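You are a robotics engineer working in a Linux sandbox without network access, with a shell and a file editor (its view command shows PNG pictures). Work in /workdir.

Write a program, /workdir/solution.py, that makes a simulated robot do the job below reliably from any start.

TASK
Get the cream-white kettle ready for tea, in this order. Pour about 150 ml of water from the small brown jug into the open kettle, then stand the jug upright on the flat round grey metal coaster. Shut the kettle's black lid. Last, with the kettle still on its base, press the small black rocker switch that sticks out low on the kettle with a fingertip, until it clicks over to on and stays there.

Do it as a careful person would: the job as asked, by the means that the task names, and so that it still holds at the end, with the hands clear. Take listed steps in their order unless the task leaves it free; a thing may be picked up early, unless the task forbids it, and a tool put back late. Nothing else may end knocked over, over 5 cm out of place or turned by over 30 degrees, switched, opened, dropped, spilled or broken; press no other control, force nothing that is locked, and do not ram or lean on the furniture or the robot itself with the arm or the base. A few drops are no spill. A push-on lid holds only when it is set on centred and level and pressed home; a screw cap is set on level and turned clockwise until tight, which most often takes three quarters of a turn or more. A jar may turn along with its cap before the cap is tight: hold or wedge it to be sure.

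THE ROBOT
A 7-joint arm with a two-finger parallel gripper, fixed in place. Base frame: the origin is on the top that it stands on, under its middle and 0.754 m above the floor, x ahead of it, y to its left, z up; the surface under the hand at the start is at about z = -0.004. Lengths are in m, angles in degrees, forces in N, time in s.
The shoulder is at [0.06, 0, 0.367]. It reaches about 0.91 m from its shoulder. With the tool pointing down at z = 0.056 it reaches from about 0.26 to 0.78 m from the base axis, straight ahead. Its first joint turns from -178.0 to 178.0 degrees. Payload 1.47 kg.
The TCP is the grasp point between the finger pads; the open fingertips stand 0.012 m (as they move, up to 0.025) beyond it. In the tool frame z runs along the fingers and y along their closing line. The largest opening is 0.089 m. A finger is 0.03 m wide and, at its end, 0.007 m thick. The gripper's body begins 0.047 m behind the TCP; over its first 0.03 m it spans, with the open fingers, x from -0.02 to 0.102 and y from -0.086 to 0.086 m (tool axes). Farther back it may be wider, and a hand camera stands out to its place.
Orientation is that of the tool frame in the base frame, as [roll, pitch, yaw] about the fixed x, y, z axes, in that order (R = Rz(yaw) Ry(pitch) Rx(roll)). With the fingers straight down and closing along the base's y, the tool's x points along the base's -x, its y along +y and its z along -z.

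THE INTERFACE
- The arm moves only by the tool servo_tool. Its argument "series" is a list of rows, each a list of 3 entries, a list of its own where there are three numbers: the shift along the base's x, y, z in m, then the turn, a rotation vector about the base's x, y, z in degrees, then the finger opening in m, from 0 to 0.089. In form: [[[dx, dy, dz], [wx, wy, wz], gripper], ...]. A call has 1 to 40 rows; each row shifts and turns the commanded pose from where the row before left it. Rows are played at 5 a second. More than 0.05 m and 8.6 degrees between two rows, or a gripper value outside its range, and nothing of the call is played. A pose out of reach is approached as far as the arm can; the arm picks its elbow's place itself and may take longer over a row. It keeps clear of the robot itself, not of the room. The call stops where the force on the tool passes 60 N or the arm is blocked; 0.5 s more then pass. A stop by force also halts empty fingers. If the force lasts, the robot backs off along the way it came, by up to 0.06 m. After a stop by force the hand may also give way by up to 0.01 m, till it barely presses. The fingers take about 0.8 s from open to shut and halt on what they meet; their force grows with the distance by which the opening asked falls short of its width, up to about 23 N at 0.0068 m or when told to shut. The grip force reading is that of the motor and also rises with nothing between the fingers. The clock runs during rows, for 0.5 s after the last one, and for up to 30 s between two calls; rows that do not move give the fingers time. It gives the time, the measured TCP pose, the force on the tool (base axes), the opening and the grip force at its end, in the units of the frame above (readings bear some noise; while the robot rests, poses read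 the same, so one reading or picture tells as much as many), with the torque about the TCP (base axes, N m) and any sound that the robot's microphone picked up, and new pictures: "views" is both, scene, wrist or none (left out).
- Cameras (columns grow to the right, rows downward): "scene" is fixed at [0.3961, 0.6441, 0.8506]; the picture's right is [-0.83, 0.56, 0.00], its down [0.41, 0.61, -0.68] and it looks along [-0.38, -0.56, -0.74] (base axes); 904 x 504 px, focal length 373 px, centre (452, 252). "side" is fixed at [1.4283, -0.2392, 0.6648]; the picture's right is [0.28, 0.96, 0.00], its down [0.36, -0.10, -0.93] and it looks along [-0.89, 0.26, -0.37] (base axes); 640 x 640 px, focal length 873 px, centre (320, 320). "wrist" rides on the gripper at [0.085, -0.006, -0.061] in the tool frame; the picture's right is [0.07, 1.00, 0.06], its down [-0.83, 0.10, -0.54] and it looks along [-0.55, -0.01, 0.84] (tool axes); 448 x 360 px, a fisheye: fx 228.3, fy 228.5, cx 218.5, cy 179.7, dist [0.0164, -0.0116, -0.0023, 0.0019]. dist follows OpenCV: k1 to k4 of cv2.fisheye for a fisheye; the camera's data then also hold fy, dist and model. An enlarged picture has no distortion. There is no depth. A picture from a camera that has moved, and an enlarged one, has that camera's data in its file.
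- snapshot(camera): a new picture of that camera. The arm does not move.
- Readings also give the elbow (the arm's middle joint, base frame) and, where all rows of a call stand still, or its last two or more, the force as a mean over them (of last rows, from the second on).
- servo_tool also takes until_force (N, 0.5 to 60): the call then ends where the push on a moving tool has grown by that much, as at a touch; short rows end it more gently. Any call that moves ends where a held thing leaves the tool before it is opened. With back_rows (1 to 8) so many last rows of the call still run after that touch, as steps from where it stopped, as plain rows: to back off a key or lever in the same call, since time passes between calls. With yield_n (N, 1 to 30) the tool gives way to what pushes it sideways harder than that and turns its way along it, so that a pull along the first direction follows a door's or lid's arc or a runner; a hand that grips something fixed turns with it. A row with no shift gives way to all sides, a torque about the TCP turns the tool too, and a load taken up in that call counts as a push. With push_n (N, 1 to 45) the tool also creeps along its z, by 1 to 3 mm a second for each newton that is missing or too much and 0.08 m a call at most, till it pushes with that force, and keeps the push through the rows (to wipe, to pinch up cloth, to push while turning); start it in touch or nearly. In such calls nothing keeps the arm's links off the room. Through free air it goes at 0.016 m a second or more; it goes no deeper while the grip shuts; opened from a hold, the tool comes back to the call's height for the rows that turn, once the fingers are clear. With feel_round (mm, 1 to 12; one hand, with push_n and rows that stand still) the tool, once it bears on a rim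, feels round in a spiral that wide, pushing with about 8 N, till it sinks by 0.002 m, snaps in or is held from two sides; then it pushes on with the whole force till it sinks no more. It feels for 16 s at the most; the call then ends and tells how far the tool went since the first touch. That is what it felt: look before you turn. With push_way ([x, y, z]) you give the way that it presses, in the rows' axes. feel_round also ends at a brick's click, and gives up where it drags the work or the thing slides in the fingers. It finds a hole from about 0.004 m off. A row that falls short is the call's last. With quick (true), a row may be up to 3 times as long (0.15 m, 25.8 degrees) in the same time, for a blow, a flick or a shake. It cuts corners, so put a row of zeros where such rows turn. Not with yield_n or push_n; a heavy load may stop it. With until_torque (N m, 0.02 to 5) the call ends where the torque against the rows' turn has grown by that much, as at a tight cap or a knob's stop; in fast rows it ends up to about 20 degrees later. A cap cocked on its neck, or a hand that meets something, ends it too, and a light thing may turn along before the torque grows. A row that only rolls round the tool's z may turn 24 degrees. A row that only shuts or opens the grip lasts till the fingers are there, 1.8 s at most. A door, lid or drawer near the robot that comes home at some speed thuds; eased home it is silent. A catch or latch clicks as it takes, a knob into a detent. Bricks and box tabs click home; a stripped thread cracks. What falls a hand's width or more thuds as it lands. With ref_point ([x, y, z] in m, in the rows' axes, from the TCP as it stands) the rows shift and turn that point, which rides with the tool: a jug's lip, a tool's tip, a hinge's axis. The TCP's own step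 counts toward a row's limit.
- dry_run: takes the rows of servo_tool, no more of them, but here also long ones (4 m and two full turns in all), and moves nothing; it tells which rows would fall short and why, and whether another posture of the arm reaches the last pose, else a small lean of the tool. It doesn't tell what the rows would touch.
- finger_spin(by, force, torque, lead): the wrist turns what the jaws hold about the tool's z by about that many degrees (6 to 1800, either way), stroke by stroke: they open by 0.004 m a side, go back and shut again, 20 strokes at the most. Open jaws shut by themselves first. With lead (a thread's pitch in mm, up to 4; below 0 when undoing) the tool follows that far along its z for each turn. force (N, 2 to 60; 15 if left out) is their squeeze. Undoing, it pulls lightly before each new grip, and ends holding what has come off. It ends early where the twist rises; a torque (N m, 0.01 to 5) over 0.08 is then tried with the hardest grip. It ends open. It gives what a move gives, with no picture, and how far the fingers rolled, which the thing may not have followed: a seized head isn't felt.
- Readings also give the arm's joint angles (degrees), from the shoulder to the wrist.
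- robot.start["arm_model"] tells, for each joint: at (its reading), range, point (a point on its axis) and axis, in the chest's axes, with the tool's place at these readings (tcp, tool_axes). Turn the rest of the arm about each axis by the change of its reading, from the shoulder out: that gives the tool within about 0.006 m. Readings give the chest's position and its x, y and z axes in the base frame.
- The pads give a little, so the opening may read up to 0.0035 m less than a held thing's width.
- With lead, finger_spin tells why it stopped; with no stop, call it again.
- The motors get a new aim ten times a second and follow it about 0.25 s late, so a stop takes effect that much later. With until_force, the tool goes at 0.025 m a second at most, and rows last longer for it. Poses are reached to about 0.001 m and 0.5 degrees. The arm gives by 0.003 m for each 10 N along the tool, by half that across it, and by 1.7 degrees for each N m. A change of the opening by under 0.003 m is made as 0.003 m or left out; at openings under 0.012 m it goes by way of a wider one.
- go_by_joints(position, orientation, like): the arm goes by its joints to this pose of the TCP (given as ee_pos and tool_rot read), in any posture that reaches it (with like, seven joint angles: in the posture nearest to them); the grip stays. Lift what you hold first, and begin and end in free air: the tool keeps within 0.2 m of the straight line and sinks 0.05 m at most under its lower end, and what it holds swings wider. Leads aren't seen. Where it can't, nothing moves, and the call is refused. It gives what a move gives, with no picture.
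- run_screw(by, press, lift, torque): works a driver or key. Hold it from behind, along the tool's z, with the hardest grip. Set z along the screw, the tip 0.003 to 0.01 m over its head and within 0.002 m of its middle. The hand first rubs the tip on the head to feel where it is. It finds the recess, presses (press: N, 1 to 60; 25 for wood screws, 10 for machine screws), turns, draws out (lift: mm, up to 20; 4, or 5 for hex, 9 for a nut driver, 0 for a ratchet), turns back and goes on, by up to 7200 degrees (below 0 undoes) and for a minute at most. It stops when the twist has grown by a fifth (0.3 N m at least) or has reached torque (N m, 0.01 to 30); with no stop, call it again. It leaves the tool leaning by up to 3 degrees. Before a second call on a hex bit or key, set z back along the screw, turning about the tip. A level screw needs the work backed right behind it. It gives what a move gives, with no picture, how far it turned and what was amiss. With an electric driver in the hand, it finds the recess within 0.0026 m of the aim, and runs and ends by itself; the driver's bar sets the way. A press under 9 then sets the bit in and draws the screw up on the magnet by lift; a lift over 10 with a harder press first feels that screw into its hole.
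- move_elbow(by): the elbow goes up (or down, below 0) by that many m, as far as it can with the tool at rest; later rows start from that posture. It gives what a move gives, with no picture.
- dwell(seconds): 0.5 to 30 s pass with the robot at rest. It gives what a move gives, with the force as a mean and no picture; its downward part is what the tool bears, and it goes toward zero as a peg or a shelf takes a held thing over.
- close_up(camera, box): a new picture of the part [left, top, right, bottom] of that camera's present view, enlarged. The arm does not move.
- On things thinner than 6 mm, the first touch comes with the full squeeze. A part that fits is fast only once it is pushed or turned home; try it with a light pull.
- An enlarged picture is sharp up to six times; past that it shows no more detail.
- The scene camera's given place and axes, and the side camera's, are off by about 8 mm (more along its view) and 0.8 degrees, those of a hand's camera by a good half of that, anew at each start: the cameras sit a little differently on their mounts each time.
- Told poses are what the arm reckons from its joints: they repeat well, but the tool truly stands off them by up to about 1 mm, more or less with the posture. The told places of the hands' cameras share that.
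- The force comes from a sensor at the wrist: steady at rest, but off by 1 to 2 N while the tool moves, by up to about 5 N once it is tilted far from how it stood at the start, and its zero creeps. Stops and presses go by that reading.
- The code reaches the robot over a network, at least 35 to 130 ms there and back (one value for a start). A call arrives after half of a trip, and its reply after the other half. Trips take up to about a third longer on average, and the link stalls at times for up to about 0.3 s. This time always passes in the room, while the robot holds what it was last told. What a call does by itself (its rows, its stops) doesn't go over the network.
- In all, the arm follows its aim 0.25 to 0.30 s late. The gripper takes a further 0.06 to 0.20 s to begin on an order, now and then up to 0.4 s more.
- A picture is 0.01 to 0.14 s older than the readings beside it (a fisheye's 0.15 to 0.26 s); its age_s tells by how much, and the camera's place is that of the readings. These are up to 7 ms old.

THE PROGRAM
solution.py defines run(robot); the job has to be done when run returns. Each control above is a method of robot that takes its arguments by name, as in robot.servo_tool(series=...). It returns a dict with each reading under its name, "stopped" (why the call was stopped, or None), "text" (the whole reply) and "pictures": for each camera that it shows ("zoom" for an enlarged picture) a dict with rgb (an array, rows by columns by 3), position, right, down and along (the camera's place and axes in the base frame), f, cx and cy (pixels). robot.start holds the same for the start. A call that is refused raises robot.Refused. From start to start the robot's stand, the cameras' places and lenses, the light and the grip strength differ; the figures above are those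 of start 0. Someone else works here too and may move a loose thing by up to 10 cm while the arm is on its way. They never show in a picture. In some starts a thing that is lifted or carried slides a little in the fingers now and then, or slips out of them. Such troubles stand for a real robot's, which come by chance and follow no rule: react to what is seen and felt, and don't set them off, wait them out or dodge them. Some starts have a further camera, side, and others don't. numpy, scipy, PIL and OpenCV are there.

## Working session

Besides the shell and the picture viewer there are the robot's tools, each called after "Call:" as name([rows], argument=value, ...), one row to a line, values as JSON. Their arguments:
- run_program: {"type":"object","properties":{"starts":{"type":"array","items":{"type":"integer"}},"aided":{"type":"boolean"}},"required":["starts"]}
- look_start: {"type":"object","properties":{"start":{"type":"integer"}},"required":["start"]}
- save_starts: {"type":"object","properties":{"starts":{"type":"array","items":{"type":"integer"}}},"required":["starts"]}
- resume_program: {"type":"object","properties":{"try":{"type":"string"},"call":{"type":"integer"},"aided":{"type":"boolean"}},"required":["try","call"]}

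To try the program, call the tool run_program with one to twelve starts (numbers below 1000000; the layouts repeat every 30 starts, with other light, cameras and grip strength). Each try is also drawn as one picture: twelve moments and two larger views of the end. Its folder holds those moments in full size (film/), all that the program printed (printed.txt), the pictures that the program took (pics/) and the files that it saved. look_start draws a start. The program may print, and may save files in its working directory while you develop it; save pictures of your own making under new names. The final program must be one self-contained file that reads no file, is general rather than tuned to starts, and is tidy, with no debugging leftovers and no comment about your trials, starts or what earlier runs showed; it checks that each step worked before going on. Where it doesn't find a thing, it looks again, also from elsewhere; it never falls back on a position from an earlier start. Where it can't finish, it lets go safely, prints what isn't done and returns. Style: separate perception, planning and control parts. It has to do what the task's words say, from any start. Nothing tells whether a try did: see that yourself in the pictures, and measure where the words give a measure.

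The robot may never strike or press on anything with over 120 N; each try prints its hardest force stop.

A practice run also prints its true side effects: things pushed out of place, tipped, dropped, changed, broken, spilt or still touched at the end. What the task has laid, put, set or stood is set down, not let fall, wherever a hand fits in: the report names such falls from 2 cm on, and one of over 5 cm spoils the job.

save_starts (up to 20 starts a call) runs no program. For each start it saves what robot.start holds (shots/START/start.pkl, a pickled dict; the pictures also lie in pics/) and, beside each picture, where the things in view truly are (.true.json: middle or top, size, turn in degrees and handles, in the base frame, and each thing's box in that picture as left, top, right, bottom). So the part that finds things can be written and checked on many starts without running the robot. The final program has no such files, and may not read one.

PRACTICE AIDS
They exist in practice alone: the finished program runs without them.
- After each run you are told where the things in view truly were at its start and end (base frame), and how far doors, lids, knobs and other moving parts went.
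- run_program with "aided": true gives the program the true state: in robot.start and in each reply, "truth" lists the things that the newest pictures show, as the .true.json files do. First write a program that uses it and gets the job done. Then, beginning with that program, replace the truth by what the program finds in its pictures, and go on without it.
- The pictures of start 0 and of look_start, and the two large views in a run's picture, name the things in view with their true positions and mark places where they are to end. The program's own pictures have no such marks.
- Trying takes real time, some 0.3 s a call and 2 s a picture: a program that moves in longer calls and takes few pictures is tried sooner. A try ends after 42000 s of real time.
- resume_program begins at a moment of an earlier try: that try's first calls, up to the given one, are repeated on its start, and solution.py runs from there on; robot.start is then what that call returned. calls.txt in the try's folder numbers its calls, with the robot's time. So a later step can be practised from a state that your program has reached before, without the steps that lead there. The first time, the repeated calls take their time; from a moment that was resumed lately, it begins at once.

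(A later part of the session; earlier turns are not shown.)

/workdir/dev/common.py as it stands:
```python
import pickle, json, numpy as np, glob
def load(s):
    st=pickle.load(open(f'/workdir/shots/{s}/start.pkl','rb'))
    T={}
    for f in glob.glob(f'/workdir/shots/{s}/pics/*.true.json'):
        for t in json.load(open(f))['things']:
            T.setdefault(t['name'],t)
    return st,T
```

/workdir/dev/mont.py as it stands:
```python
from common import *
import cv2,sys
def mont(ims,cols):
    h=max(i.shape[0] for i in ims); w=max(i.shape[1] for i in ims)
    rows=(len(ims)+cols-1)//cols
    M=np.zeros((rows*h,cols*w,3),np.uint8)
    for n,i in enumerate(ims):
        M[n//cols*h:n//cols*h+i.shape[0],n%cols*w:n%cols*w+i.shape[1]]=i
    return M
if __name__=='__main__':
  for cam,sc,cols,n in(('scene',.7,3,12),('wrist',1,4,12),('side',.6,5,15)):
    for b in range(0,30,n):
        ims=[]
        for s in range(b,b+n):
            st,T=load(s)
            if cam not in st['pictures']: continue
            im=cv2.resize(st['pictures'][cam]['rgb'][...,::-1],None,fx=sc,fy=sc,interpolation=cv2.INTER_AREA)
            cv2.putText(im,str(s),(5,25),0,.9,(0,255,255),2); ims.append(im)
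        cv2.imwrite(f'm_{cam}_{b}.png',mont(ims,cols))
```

View /workdir/dev/m_scene_0.png

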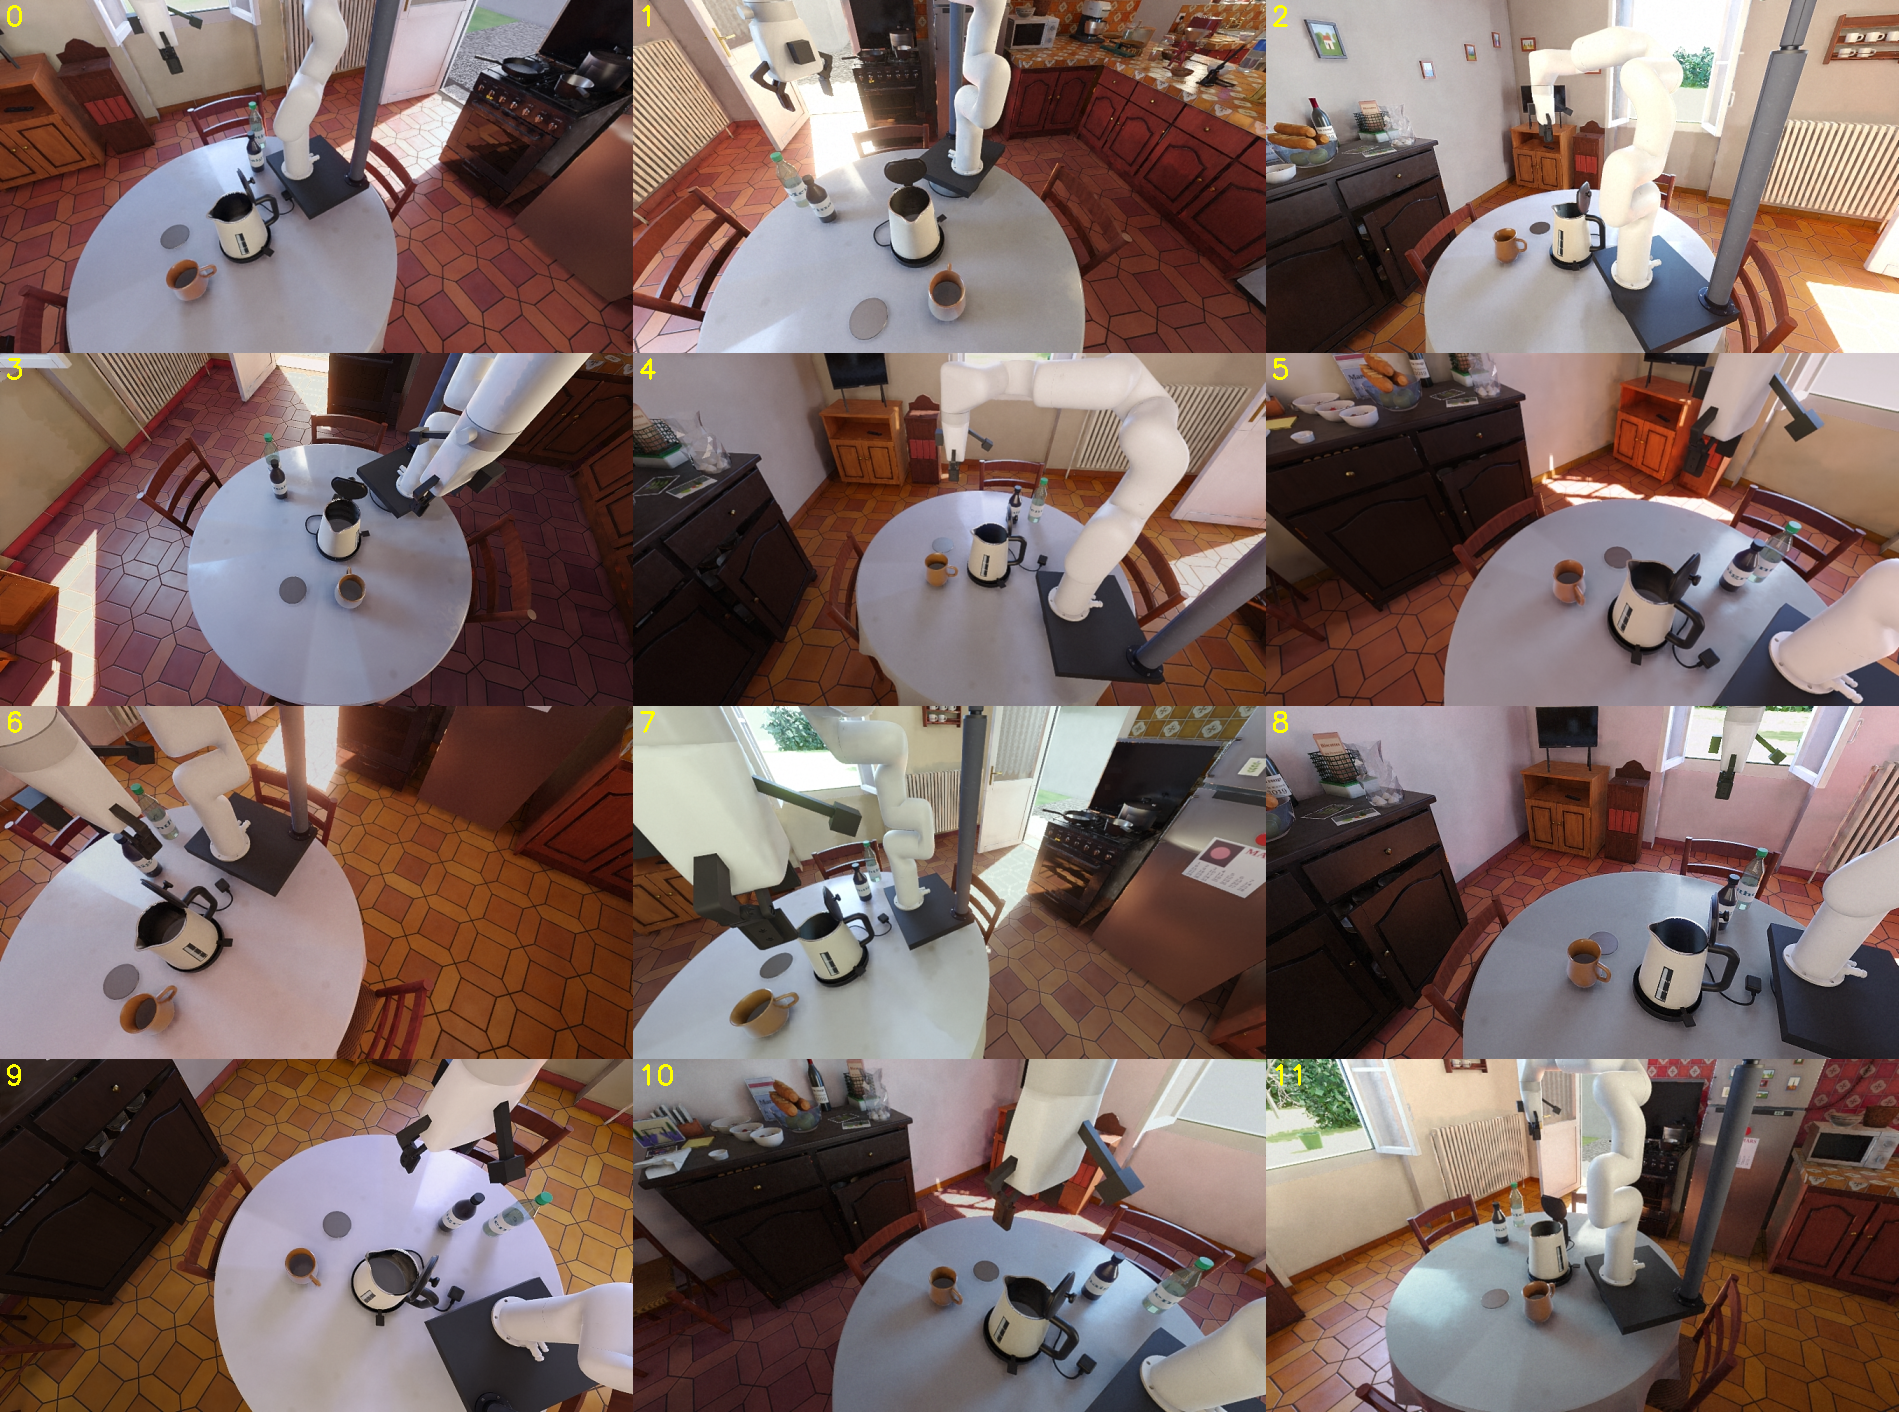

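View /workdir/dev/m_wrist_0.png

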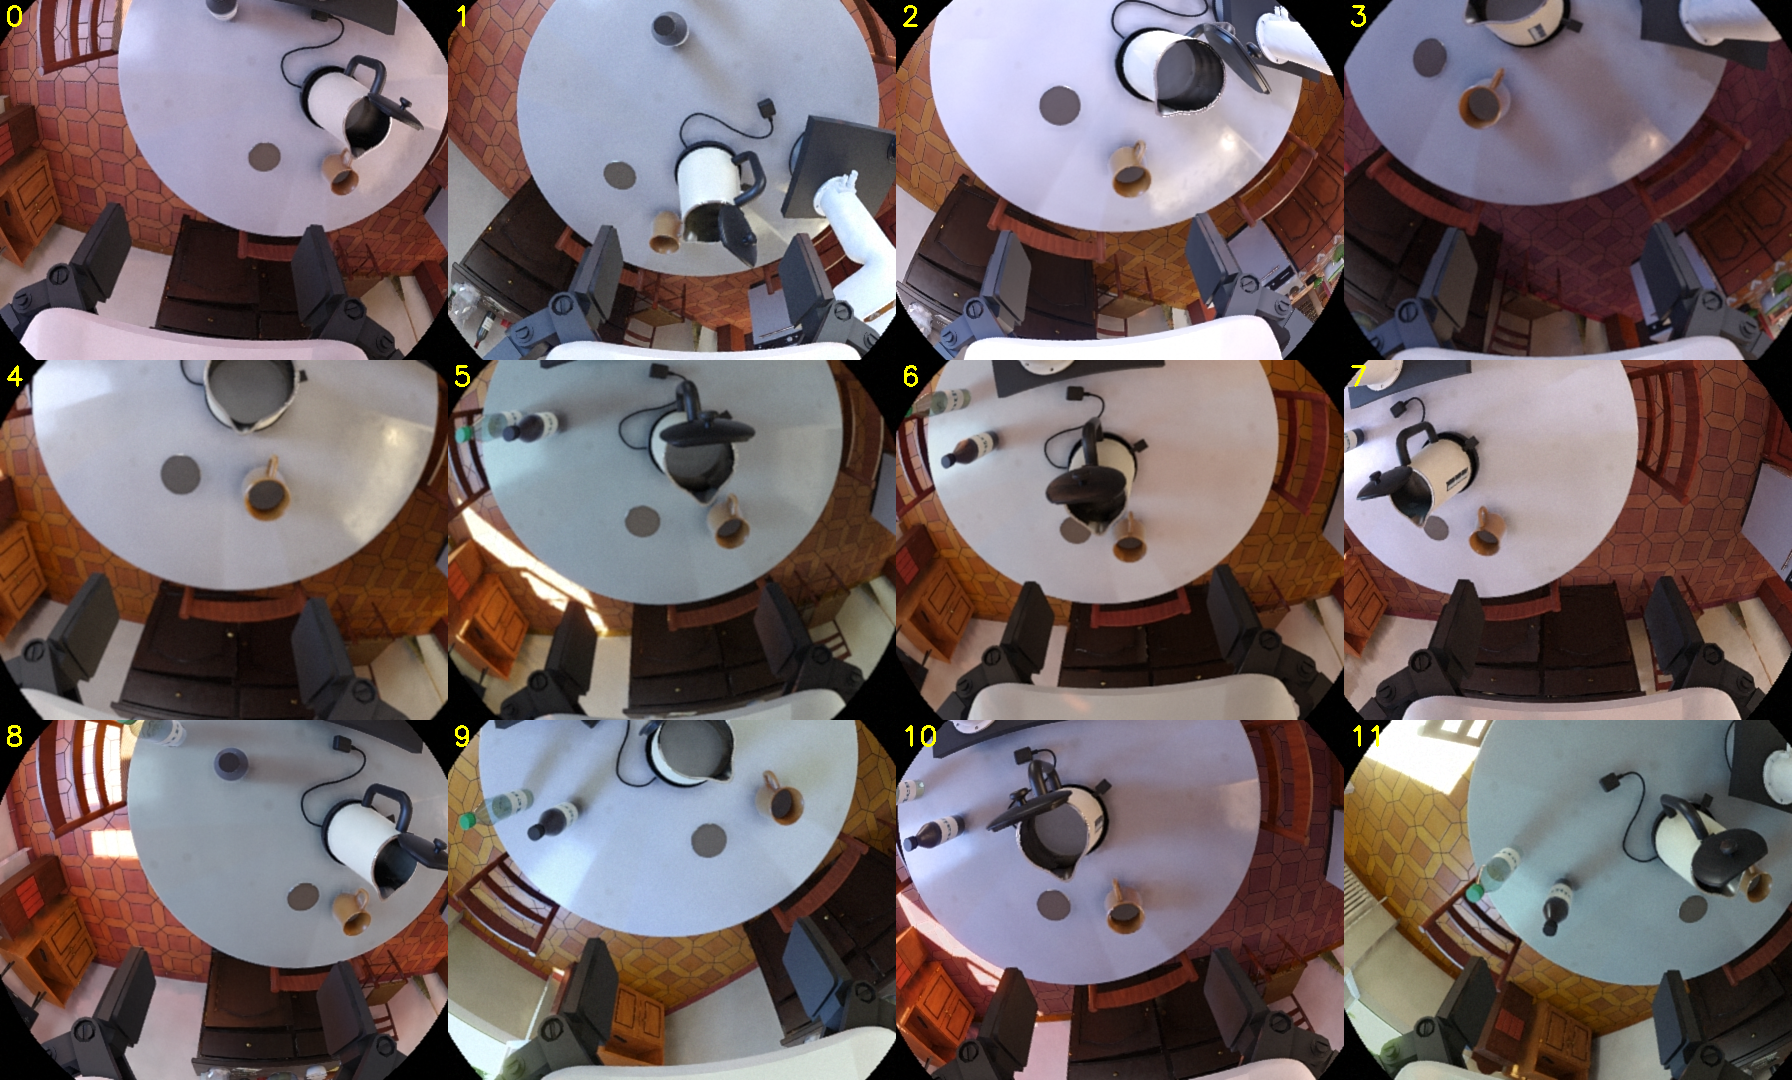

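View /workdir/dev/m_side_0.png

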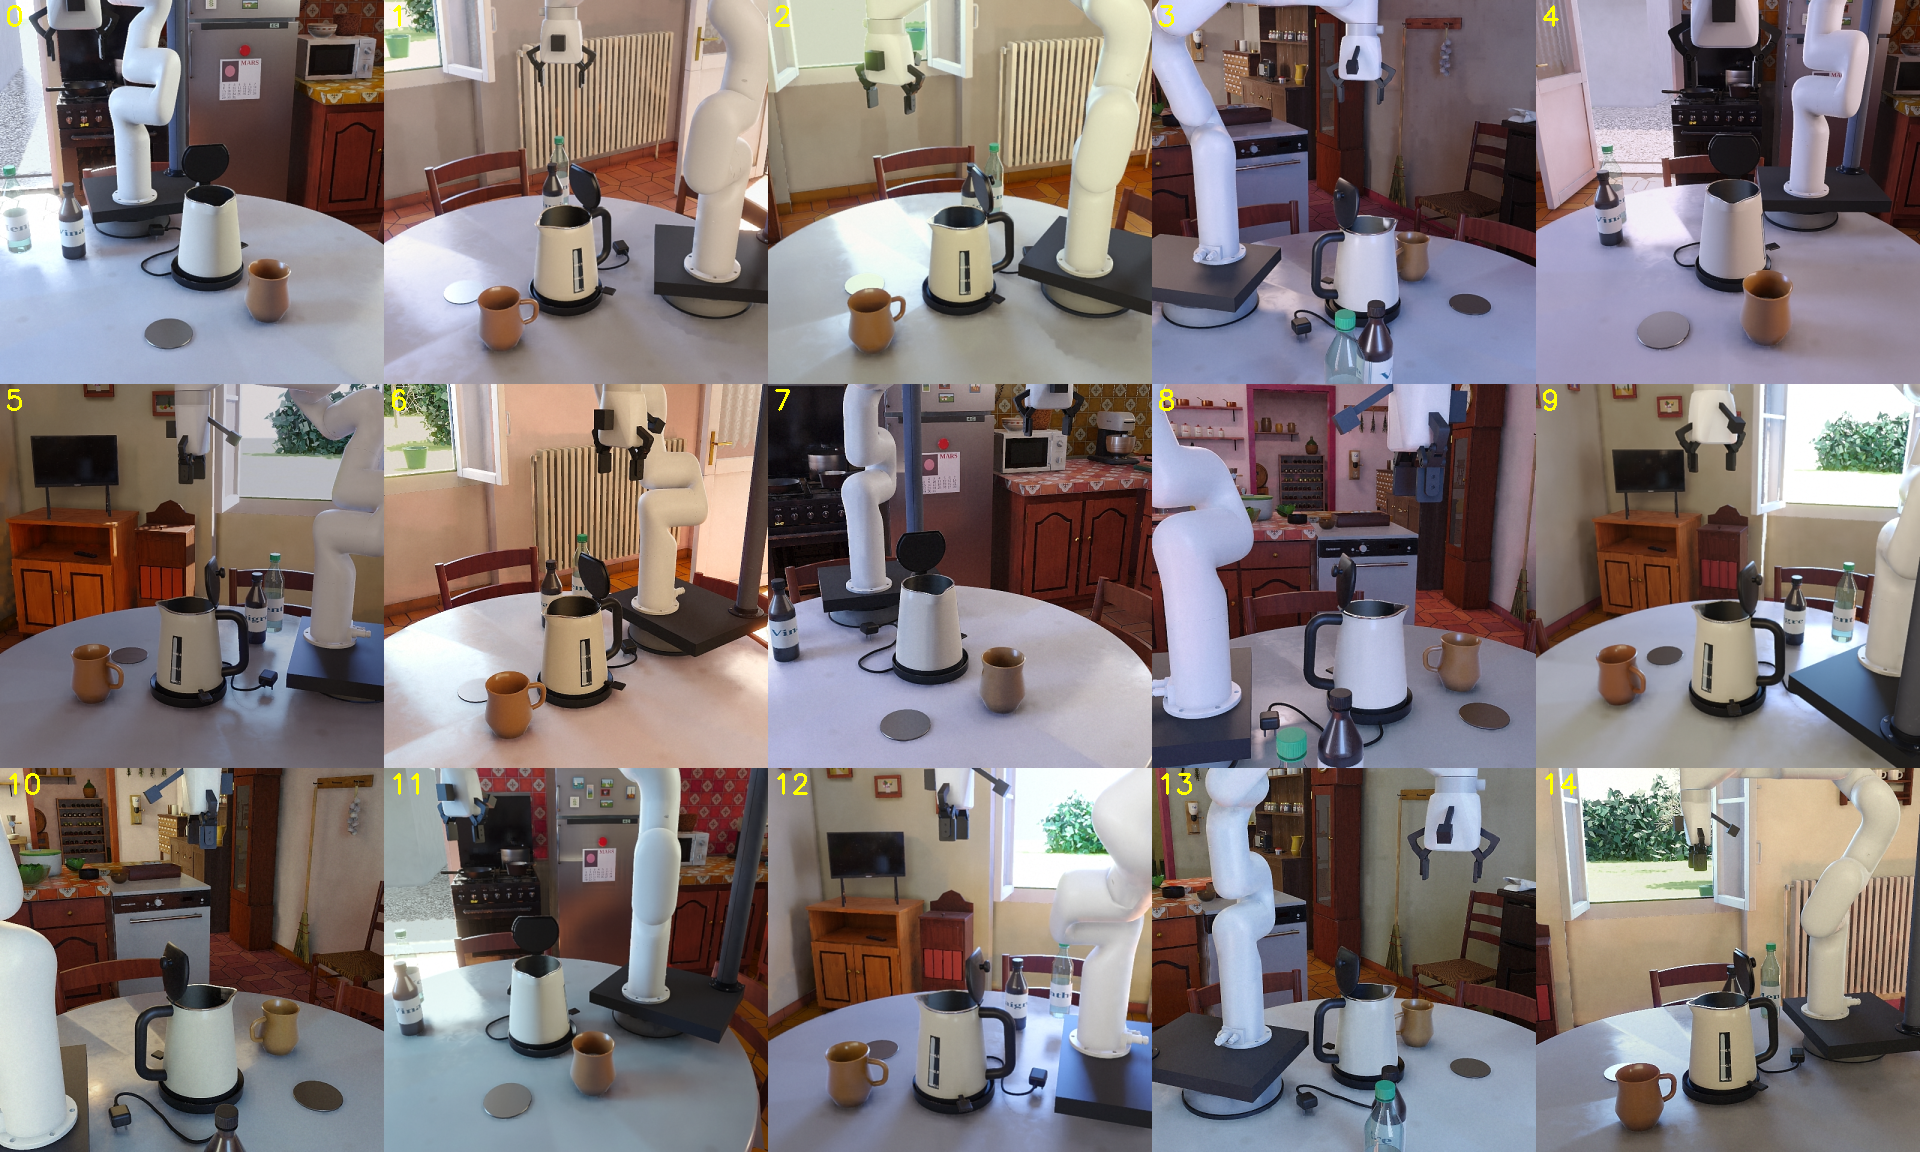

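```bash
cd /workdir; cat > dev/base.py <<'E'
import numpy as np, pickle, cv2, time
from scipy.spatial.transform import Rotation as Rot
def unit(v): v=np.asarray(v,float); return v/np.linalg.norm(v)
def frame(z,x):
    z=unit(z); x=np.asarray(x,float); x=unit(x-z*(x@z)); return np.column_stack([x,np.cross(z,x),z])
def rot(axis,deg): return Rot.from_rotvec(unit(axis)*np.radians(deg)).as_matrix()
def hd(deg): return np.array([np.cos(np.radians(deg)),np.sin(np.radians(deg)),0.])
UP=np.array([0,0,1.])
class Arm:
    def __init__(s,robot):
        s.r=robot; s.last=robot.start; s.grip=0.089; s.log=[]; s.n=0
        s.truth={t['name']:t for t in robot.start.get('truth',[])}
    def upd(s,r):
        if 'ee_pos' in r: s.last=r
        for t in r.get('truth',[]) or []: s.truth[t['name']]=t
        return r
    @property
    def p(s): return np.array(s.last['ee_pos'])
    @property
    def R(s): return Rot.from_euler('xyz',s.last['tool_rot'],degrees=True).as_matrix()
    def move(s,p=None,R=None,grip=None,step=0.03,turn=6,hold=0,**kw):
        p=s.p if p is None else np.asarray(p); R=s.R if R is None else R
        if grip is not None: s.grip=grip
        d=p-s.p; w=Rot.from_matrix(R@s.R.T).as_rotvec(degrees=True)
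        n=int(max(1,np.ceil(np.linalg.norm(d)/step),np.ceil(np.linalg.norm(w)/turn)))
        rows=[[list(d/n),list(w/n),s.grip]]*n+[[[0,0,0],[0,0,0],s.grip]]*hold
        while rows:
            r=s.upd(s.r.servo_tool(series=rows[:40],**kw)); rows=rows[40:]
            if r['stopped']: print('STOP',r['stopped']); break
        return r
    def show(s,tag=''):
        l=s.last; print(tag,'t',l['clock'],l['ee_pos'],l['tool_rot'],'F',l['contact_force'],'T',l['ft_torque'],'w',l['gripper_width'],l['finger_force'],'q',l['joint angles'])
    def snap(s,cam,tag,box=None):
        r=s.r.snapshot(camera=cam) if box is None else s.r.close_up(camera=cam,box=[int(b) for b in box])
        s.upd(r); pic=list(r['pictures'].values())[0]
        pickle.dump(dict(pic=pic,truth=dict(s.truth),p=s.p,R=s.R),open(f'{s.n:02d}_{tag}.pkl','wb')); s.n+=1
        return pic
    def zoom(s,cam,P,half,tag):
        c=s.r.start['pictures'][cam] if 'pictures' in s.r.start and cam in s.r.start['pictures'] else None
        if c is None:
            if not hasattr(s,'cams'): s.cams={}
            if cam not in s.cams: s.cams[cam]=s.snap(cam,'full')
            c=s.cams[cam]
        d=np.asarray(P)-c['position']; z=d@c['along']
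        u=c['cx']+c['f']*(d@c['right'])/z; v=c['cy']+c['f']*(d@c['down'])/z; h=c['f']*half/z
        H,W=c['rgb'].shape[:2]
        return s.snap(cam,tag,[max(0,u-h),max(0,v-h),min(W,u+h),min(H,v+h)])
E
cat dev/base.py > solution.py; cat >> solution.py <<'E'
def run(robot):
    a=Arm(robot); T=a.truth
    print([m for m in dir(robot) if not m.startswith('_')])
    j=np.array(T['stoneware jug']['centre']); k=np.array(T['kettle']['centre']); sw=np.array(T['kettle switch']['centre'])
    for cam in('side','scene'):
        a.zoom(cam,j,0.085,'jug'+cam)
        a.zoom(cam,k+[0,0,.05],0.19,'ket'+cam)
        a.zoom(cam,sw,0.07,'sw'+cam)
    for i in range(4):
        r=a.upd(robot.dwell(seconds=2)); a.show('dwell')
    print(r['text']); print(r.keys())
    a.move([j[0]-.03,j[1],.42]); a.move([j[0]-.03,j[1],.3],frame([-.45,0,-1],[-1,0,0])); a.show()
    print(a.last['text'])
    p=a.snap('wrist','w'); 
    p=a.snap('wrist','wz',[150,90,300,240]); print({k:(v if k!='rgb' else v.shape) for k,v in p.items()})
    p=a.snap('wrist','wz',[50,20,400,300]); print({k:(v if k!='rgb' else v.shape) for k,v in p.items()})
    for sec in (.5,.5,.5,.5,.5,1,1,1,1,3,3,3,3,3,10,10,10,10,30,30,30,30):
        r=a.upd(robot.dwell(seconds=sec)); print(sec,r['clock'],r['contact_force'],r['ft_torque'])
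E
```

```text
(no output)
```

Call:
run_program(starts=[12], aided=true)

```text
start 12: the program ran to its end; ended at 211 s after 37 calls; force stops 0; side effects: none; picture: runs/003_start12/film.png
truly, at the start (base frame, m): stoneware jug middle [0.543, 0.174, 0.049], turned -168.0 degrees; kettle middle [0.33, 0.094, 0.107], turned 180.0 degrees; coaster middle [0.592, -0.021, -0.005], turned -177.0 degrees; kettle lid middle [0.308, 0.094, 0.266], turned to 82.0 degrees (shut 0.0, open 82.0); kettle switch middle [0.306, 0.191, 0.032], turned to 0.0 degrees (shut 0.0, open 14.0); vinegar bottle cap middle [0.274, -0.249, 0.187], turned 139.0 degrees
truly, at the end (base frame, m): stoneware jug middle [0.543, 0.174, 0.049], turned -168.0 degrees; kettle middle [0.33, 0.094, 0.107], turned 180.0 degrees; coaster middle [0.592, -0.021, -0.005], turned -177.0 degrees; kettle lid middle [0.308, 0.094, 0.266], turned to 82.0 degrees (shut 0.0, open 82.0); kettle switch middle [0.306, 0.191, 0.032], turned to 0.0 degrees (shut 0.0, open 14.0); kettle base middle [0.358, 0.09, 0.005], turned 180.0 degrees; kettle base cord middle [0.272, 0.021, 0.004]
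truly, parts that move: kettle lid turns from 0 (shut) to 82 (open) degrees: 82 at the start, 82 to 82 on the way, 82 at the end; kettle switch turns from 0 (shut) to 14 (open) degrees: 0 at the start, 0 to 0 on the way, 0 at the end
53.4, 39.9, 106.2, 34.7, 115.1, 141.7]
elbow: [0.0599, 0.2142, 0.5739]
chest position: [0.0, -0.0, 0.367]
chest axes: [[1.0, 0.0, 0.0], [0.0, 1.0, 0.0], [0.0, 0.0, 1.0]]
dict_keys(['stopped', 'text', 'clock', 'ee_pos', 'tool_rot', 'contact_force', 'mean force', 'ft_torque', 'gripper_width', 'finger_force', 'joint angles', 'elbow', 'chest position', 'chest axes', 'truth', 'pictures'])
 t 15.2 [0.5127, 0.1735, 0.3001] [179.9, -24.0, -179.9] F [0.1, -1.3, -0.2] T [0.18, 0.01, -0.08] w 0.0888 0.1 q [-110.6, -61.3, 90.8, 84.7, 54.4, 114.9, 162.6]
clock: 15.2
ee_pos: [0.5127, 0.1735, 0.3001]
tool_rot: [179.9, -24.0, -179.9]
contact_force: [0.1, -1.3, -0.2]
ft_torque: [0.18, 0.01, -0.08]
gripper_width: 0.0888
finger_force: 0.1
joint angles: [-110.6, -61.3, 90.8, 84.7, 54.4, 114.9, 162.6]
elbow: [0.2002, 0.222, 0.5071]
joints allow a turn about the tool's z of: [20.0, -360.0]
chest position: [0.0, -0.0, 0.367]
chest axes: [[1.0, 0.0, 0.0], [0.0, 1.0, 0.0], [0.0, 0.0, 1.0]]
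{'position': array([0.4583, 0.1687, 0.3955]), 'right': array([0.0674, 0.9964, 0.0505]), 'down': array([ 0.9959, -0.0704,  0.057 ]), 'along': array([ 0.0604,  0.0465, -0.9971]), 'f': 555.5, 'cx': 219.3, 'cy': 305.7, 'age_s': 0.202, 'rgb': (448, 448, 3)}
{'position': array([0.4582, 0.1687, 0.3956]), 'right': array([0.0675, 0.9964, 0.0506]), 'down': array([ 0.9959, -0.0705,  0.0575]), 'along': array([ 0.0609,  0.0465, -0.9971]), 'f': 104.5, 'cx': 223.8, 'cy': 223.8, 'age_s': 0.198, 'rgb': (448, 448, 3)}
0.5 16.7 [0.1, -1.2, 0.0] [0.16, 0.01, -0.08]
0.5 17.8 [-0.1, -1.2, -0.1] [0.17, 0.0, -0.08]
0.5 18.9 [0.0, -1.1, -0.1] [0.15, 0.0, -0.07]
0.5 20.1 [-0.1, -1.2, -0.1] [0.16, -0.01, -0.07]
0.5 21.2 [-0.1, -1.2, -0.2] [0.17, -0.01, -0.07]
1 22.8 [-0.1, -1.2, -0.2] [0.17, -0.01, -0.08]
1 24.4 [0.0, -1.2, -0.2] [0.16, 0.01, -0.08]
1 26.1 [-0.1, -1.2, -0.3] [0.16, 0.01, -0.07]
1 27.7 [-0.1, -1.2, -0.3] [0.16, 0.01, -0.08]
3 31.3 [-0.1, -1.1, -0.2] [0.16, 0.0, -0.08]
3 34.9 [0.1, -1.2, -0.2] [0.16, 0.02, -0.07]
3 38.5 [0.0, -1.1, -0.2] [0.15, 0.02, -0.07]
3 42.1 [0.0, -1.2, -0.2] [0.17, 0.01, -0.08]
3 45.8 [0.0, -1.2, -0.2] [0.16, 0.01, -0.07]
10 56.4 [0.1, -1.2, -0.1] [0.16, 0.02, -0.08]
10 67.0 [0.1, -1.1, -0.1] [0.15, 0.02, -0.07]
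10 77.6 [0.0, -1.2, -0.1] [0.16, 0.01, -0.08]
10 88.2 [0.0, -1.2, -0.1] [0.17, 0.01, -0.07]
30 118.8 [0.0, -1.3, 0.1] [0.17, 0.01, -0.08]
30 149.5 [0.0, -1.3, 0.1] [0.18, 0.0, -0.09]
30 180.1 [0.2, -1.3, -0.1] [0.18, 0.04, -0.08]
30 210.7 [0.3, -1.2, 0.1] [0.17, 0.04, -0.08]
```

```bash
cd /workdir; ls runs/003_start12 runs/003_start12/*/; head -c 2500 runs/003_start12/printed.txt; head -20 runs/003_start12/calls.txt; cat > dev/pm.py <<'E'
import sys,pickle,cv2,glob
from mont import mont
out,cols,size=sys.argv[1],int(sys.argv[2]),int(sys.argv[3])
ims=[]
for f in sys.argv[4:]:
    im=pickle.load(open(f,'rb'))['pic']['rgb'][...,::-1] if f.endswith('pkl') else cv2.imread(f)
    s=size/max(im.shape[:2]); im=cv2.resize(im,None,fx=s,fy=s,interpolation=cv2.INTER_AREA if s<1 else cv2.INTER_CUBIC)
    cv2.putText(im,f.split('/')[-1][:-4],(3,14),0,.45,(0,255,255),1); ims.append(im)
cv2.imwrite(out,mont(ims,cols))
E
python3 dev/pm.py dev/v.png 3 560 runs/003_start12/0*.pkl
```

```text
runs/003_start12:
00_jugside.pkl
01_ketside.pkl
02_swside.pkl
03_jugscene.pkl
04_ketscene.pkl
05_swscene.pkl
06_w.pkl
07_wz.pkl
08_wz.pkl
calls.txt
film
film.png
pics
printed.txt
solution.py

runs/003_start12/film/:
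00_0s.png
01_6s.png
02_17s.png
03_23s.png
04_39s.png
05_46s.png
06_67s.png
07_78s.png
08_119s.png
09_149s.png
10_211s.png
11_211s.png

runs/003_start12/pics/:
000_scene.json
000_scene.png
000_side.json
000_side.png
000_wrist.json
000_wrist.png
001_zoom.json
001_zoom.png
002_zoom.json
002_zoom.png
003_zoom.json
003_zoom.png
004_zoom.json
004_zoom.png
005_zoom.json
005_zoom.png
006_zoom.json
006_zoom.png
015_wrist.json
015_wrist.png
016_zoom.json
016_zoom.png
017_zoom.json
017_zoom.png
['Refused', 'start']
dwell t 3.4 [0.3705, 0.0266, 0.5307] [180.0, 0.1, -179.8] F [0.0, 0.0, 0.0] T [0.0, 0.0, 0.0] w 0.0888 0.1 q [-81.1, -53.4, 39.9, 106.2, 34.7, 115.1, 141.7]
dwell t 6.0 [0.3705, 0.0267, 0.5307] [180.0, 0.1, -179.8] F [0.1, 0.1, 0.0] T [-0.01, 0.02, 0.0] w 0.0888 0.1 q [-81.1, -53.4, 39.9, 106.2, 34.7, 115.1, 141.7]
dwell t 8.6 [0.3705, 0.0267, 0.5307] [180.0, 0.1, -179.8] F [0.1, 0.1, 0.0] T [-0.01, 0.01, 0.0] w 0.0888 0.1 q [-81.1, -53.4, 39.9, 106.2, 34.7, 115.1, 141.7]
dwell t 11.2 [0.3705, 0.0267, 0.5307] [180.0, 0.1, -179.8] F [0.0, 0.0, 0.0] T [0.0, 0.0, 0.0] w 0.0888 0.0 q [-81.1, -53.4, 39.9, 106.2, 34.7, 115.1, 141.7]
clock: 11.2
ee_pos: [0.3705, 0.0267, 0.5307]
tool_rot: [180.0, 0.1, -179.8]
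contact_force: [0.0, 0.0, 0.0]
mean force: [0.04, 0.03, 0.0]
ft_torque: [0.0, 0.0, 0.0]
gripper_width: 0.0888
finger_force: 0.0
joint angles: [-81.1, -53.4, 39.9, 106.2, 34.7, 115.1, 141.7]
elbow: [0.0599, 0.2142, 0.5739]
chest position: [0.0, -0.0, 0.367]
chest axes: [[1.0, 0.0, 0.0], [0.0, 1.0, 0.0], [0.0, 0.0, 1.0]]
dict_keys(['stopped', 'text', 'clock', 'ee_pos', 'tool_rot', 'contact_force', 'mean force', 'ft_torque', 'gripper_width', 'finger_force', 'joint angles', 'elbow', 'chest position', 'chest axes', 'truth', 'pictures'])
 t 15.2 [0.5127, 0.1735, 0.3001] [179.9, -24.0, -179.9] F [0.1, -1.3, -0.2] T [0.18, 0.01, -0.08] w 0.0888 0.1 q [-110.6, -61.3, 90.8, 84.7, 54.4, 114.9, 162.6]
clock: 15.2
ee_pos: [0.5127, 0.1735, 0.3001]
tool_rot: [179.9, -24.0, -179.9]
contact_force: [0.1, -1.3, -0.2]
ft_torque: [0.18, 0.01, -0.08]
gripper_width: 0.0888
finger_force: 0.1
joint angles: [-110.6, -61.3, 90.8, 84.7, 54.4, 114.9, 162.6]
elbow: [0.2002, 0.222, 0.5071]
joints allow a turn about the tool's z of: [20.0, -360.0]
chest position: [0.0, -0.0, 0.367]
chest axes: [[1.0, 0.0, 0.0], [0.0, 1.0, 0.0], [0.0, 0.0, 1.0]]
{'position': array([0.4583, 0.1687, 0.3955]), 'right': array([0.0674, 0.9964, 0.0505]), 'down': array([ 0.9959, -0.0704,  0.057 ]), 'along': array([ 0.0604,  0.0465, -0.9971]), 'f': 555.5, 'cx': 219.3, 'cy': 305.7, 'age_s': 0.202, 'rgb': (448, 448, 3)}
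{'position': array([0.4582, 0.1687, 0.3956]), 'right': array([0.0675, 0.9964, 0.0506]), 'down': array([ 0.9959, -0.0705,  0.0575]), 'along': array([ 0.0609,  0.0465, -0.9971]), 'f': 104.5, 'cx': 223.8, 'cy': 223.8, 'age_s': 0.198, 'rgb': (448, 448, 3)}
0.5 16.7 [0.1, -1.2, 0.0] [0.16, 0.01, -0.08]
0.5 17.8 [-0.1, -1.2, -0.1] [0.17, 0.0, -0.08]
0.5 18.9 [0.0, -1.1, -0.1] [0.15, 0.0,1 0.1 s close_up
2 0.2 s close_up
3 0.3 s close_up
4 0.5 s close_up
5 0.6 s close_up
6 0.8 s close_up
7 3.4 s dwell
8 6.0 s dwell
9 8.6 s dwell
10 11.2 s dwell
11 13.5 s servo_tool
12 15.2 s servo_tool
13 15.3 s snapshot
14 15.4 s close_up
15 15.6 s close_up
16 16.7 s dwell
17 17.8 s dwell
18 18.9 s dwell
19 20.1 s dwell
20 21.2 s dwell
```

View /workdir/dev/v.png

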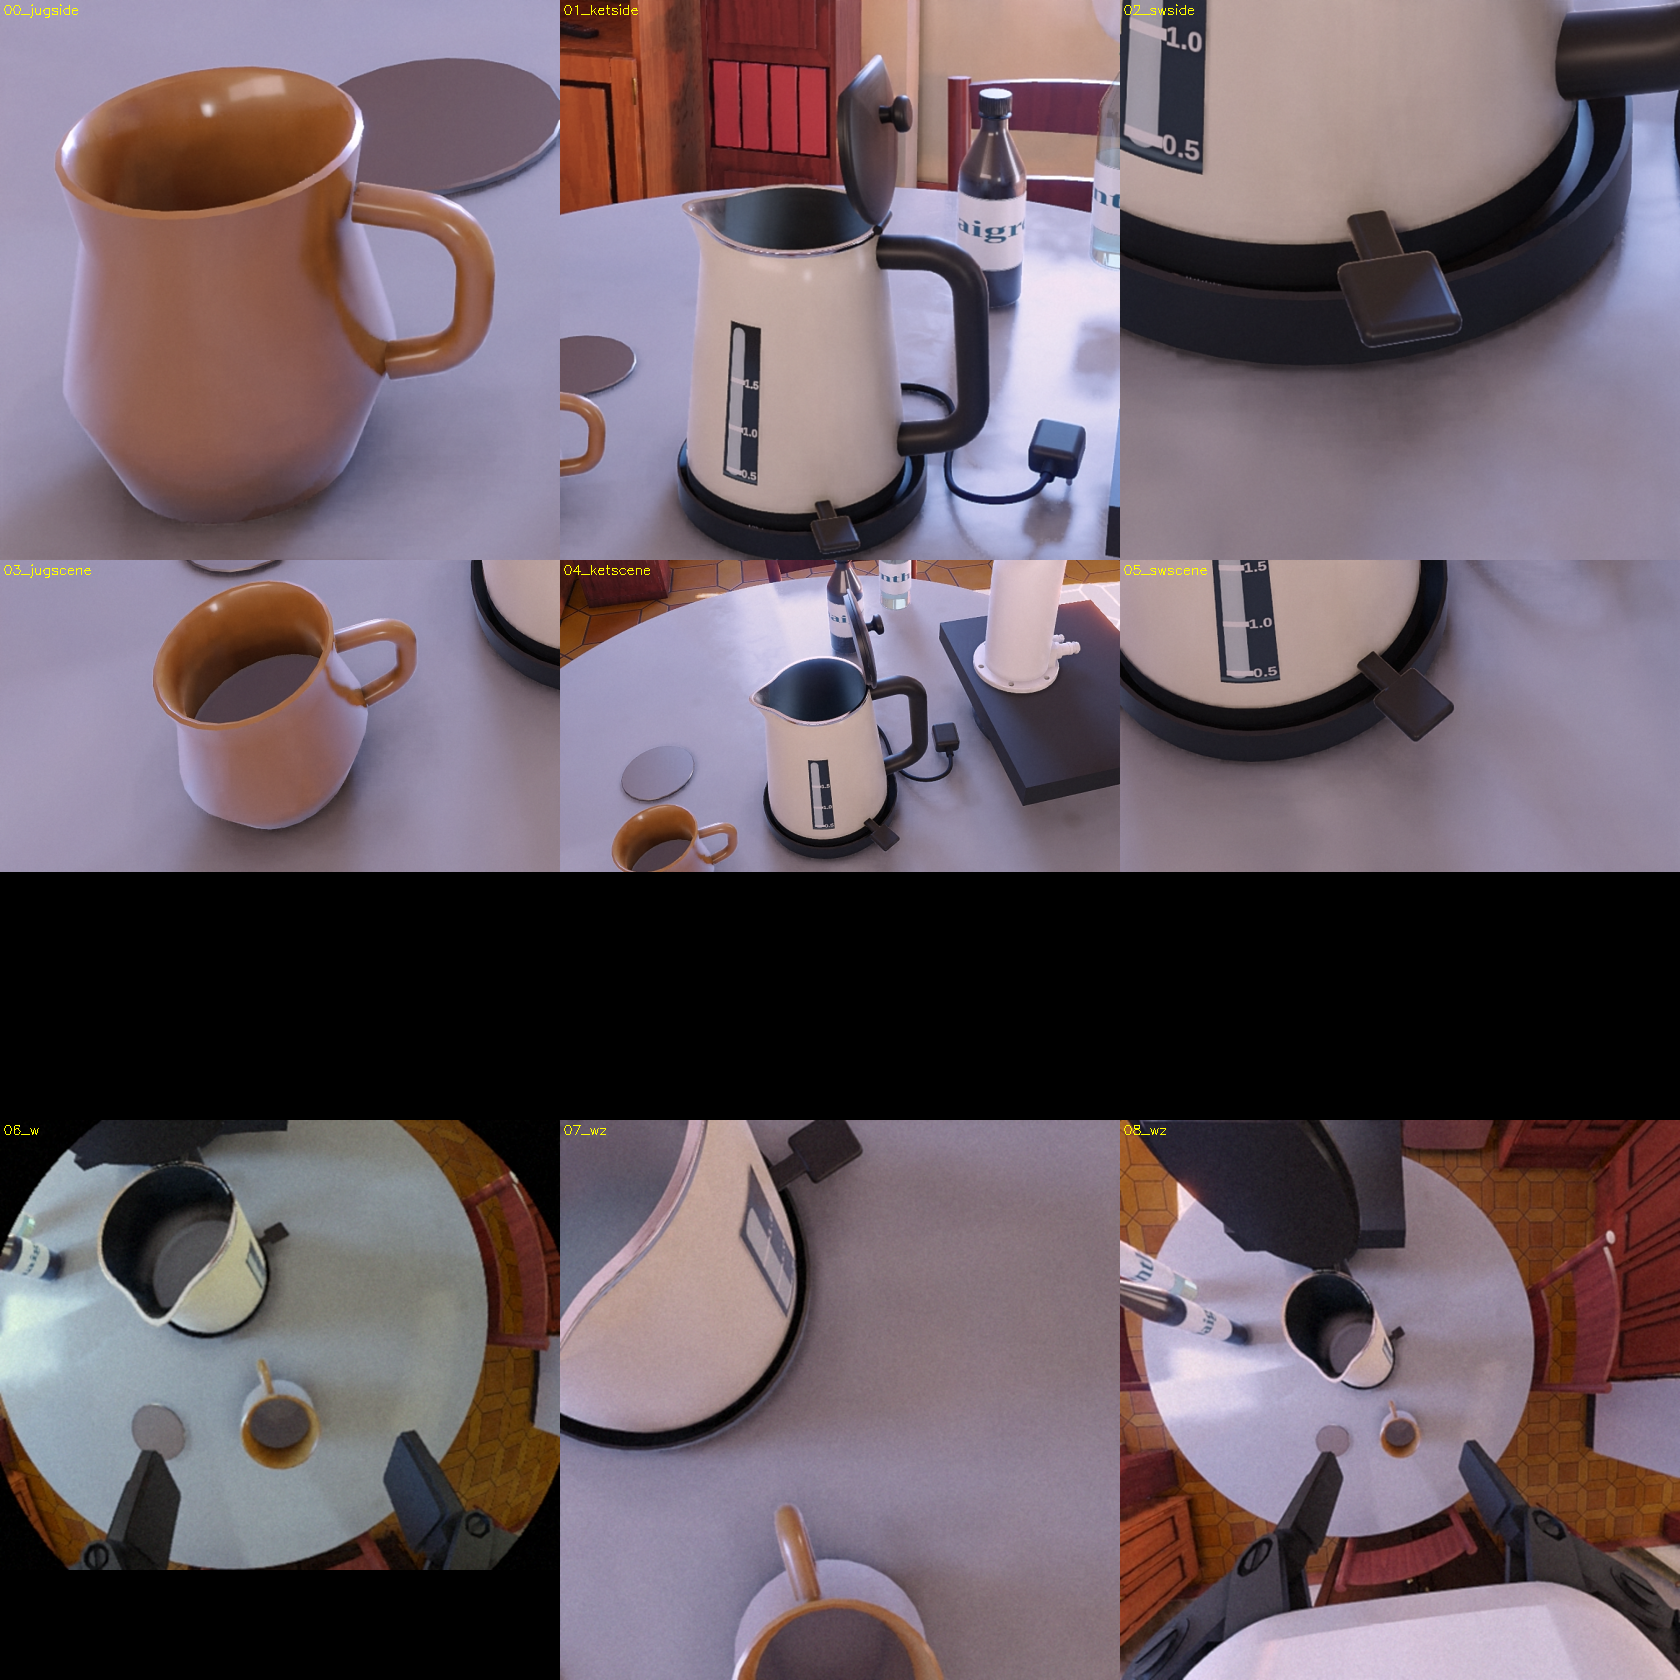

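```bash
cd /workdir/dev; cat > geo.py <<'E'
import numpy as np,pickle,cv2
from base import *
def proj(c,P):
    d=np.asarray(P)-c['position']; x=d@c['right']; y=d@c['down']; z=d@c['along']
    if c.get('model')=='fisheye':
        r=np.hypot(x,y); th=np.arctan2(r,z); k=c['dist']; td=th*(1+k[0]*th**2+k[1]*th**4+k[2]*th**6+k[3]*th**8)
        s=td/np.maximum(r,1e-9); return np.stack([c['cx']+c['f']*x*s,c['cy']+c['fy']*y*s],-1)
    return np.stack([c['cx']+c['f']*x/z,c['cy']+c['f']*y/z],-1)
def ray(c,uv):
    uv=np.asarray(uv,float); d=c['along']+((uv[...,0:1]-c['cx'])*c['right']+(uv[...,1:2]-c['cy'])*c['down'])/c['f']; return d/np.linalg.norm(d,axis=-1,keepdims=True)
def circ(o,r,z,n=120):
    a=np.linspace(0,2*np.pi,n); return np.asarray(o)+np.stack([r*np.cos(a),r*np.sin(a),z+0*a],-1)
def draw(im,c,P,col,s=1):
    uv=proj(c,P)*s-.5; cv2.polylines(im,[np.round(uv*16).astype(np.int32)],False,col,1,cv2.LINE_AA,4)
E
cat > t1.py <<'E'
from geo import *
d=pickle.load(open('../runs/003_start12/00_jugside.pkl','rb')); c=d['pic']; print({k:(v if k!='rgb' else v.shape) for k,v in c.items()})
im=cv2.resize(c['rgb'][...,::-1],None,fx=2,fy=2,interpolation=cv2.INTER_CUBIC)
o=np.array([.561,.178,-.007]); print(proj(c,o+[0,0,.111]), np.linalg.norm(o+[0,0,.055]-c['position']))
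# shift so that the rim centre matches
r=ray(c,[239,165]); dist=np.linalg.norm(o+[0,0,.111]-c['position']); o=c['position']+r*dist-[0,0,.111]
for rr,z in((.0455,.111),(.042,.111),(.0405,.089),(.049,.035),(.035,0)):
    draw(im,c,circ(o,rr,z),(0,255,0),2)
h=hd(-168)
for rr in np.arange(.04,.091,.01): draw(im,c,o+h*rr+np.outer([.03,.11],UP),(255,0,0),2)
for z in np.arange(.03,.111,.01): draw(im,c,o+np.outer([.04,.09],h)+UP*z,(255,0,0),2)
cv2.imwrite('v.png',im)
E
python3 t1.py
```

```text
{'position': array([0.1222, 0.8595, 0.5422]), 'right': array([-0.9606, -0.278 ,  0.    ]), 'down': array([-0.0844,  0.2918, -0.9528]), 'along': array([ 0.2648, -0.9152, -0.3038]), 'f': 3340.7, 'cx': 1124.7, 'cy': -560.0, 'age_s': 0.075, 'rgb': (640, 640, 3)}
[236.72898922 134.98297762] 0.9493267772479611
```

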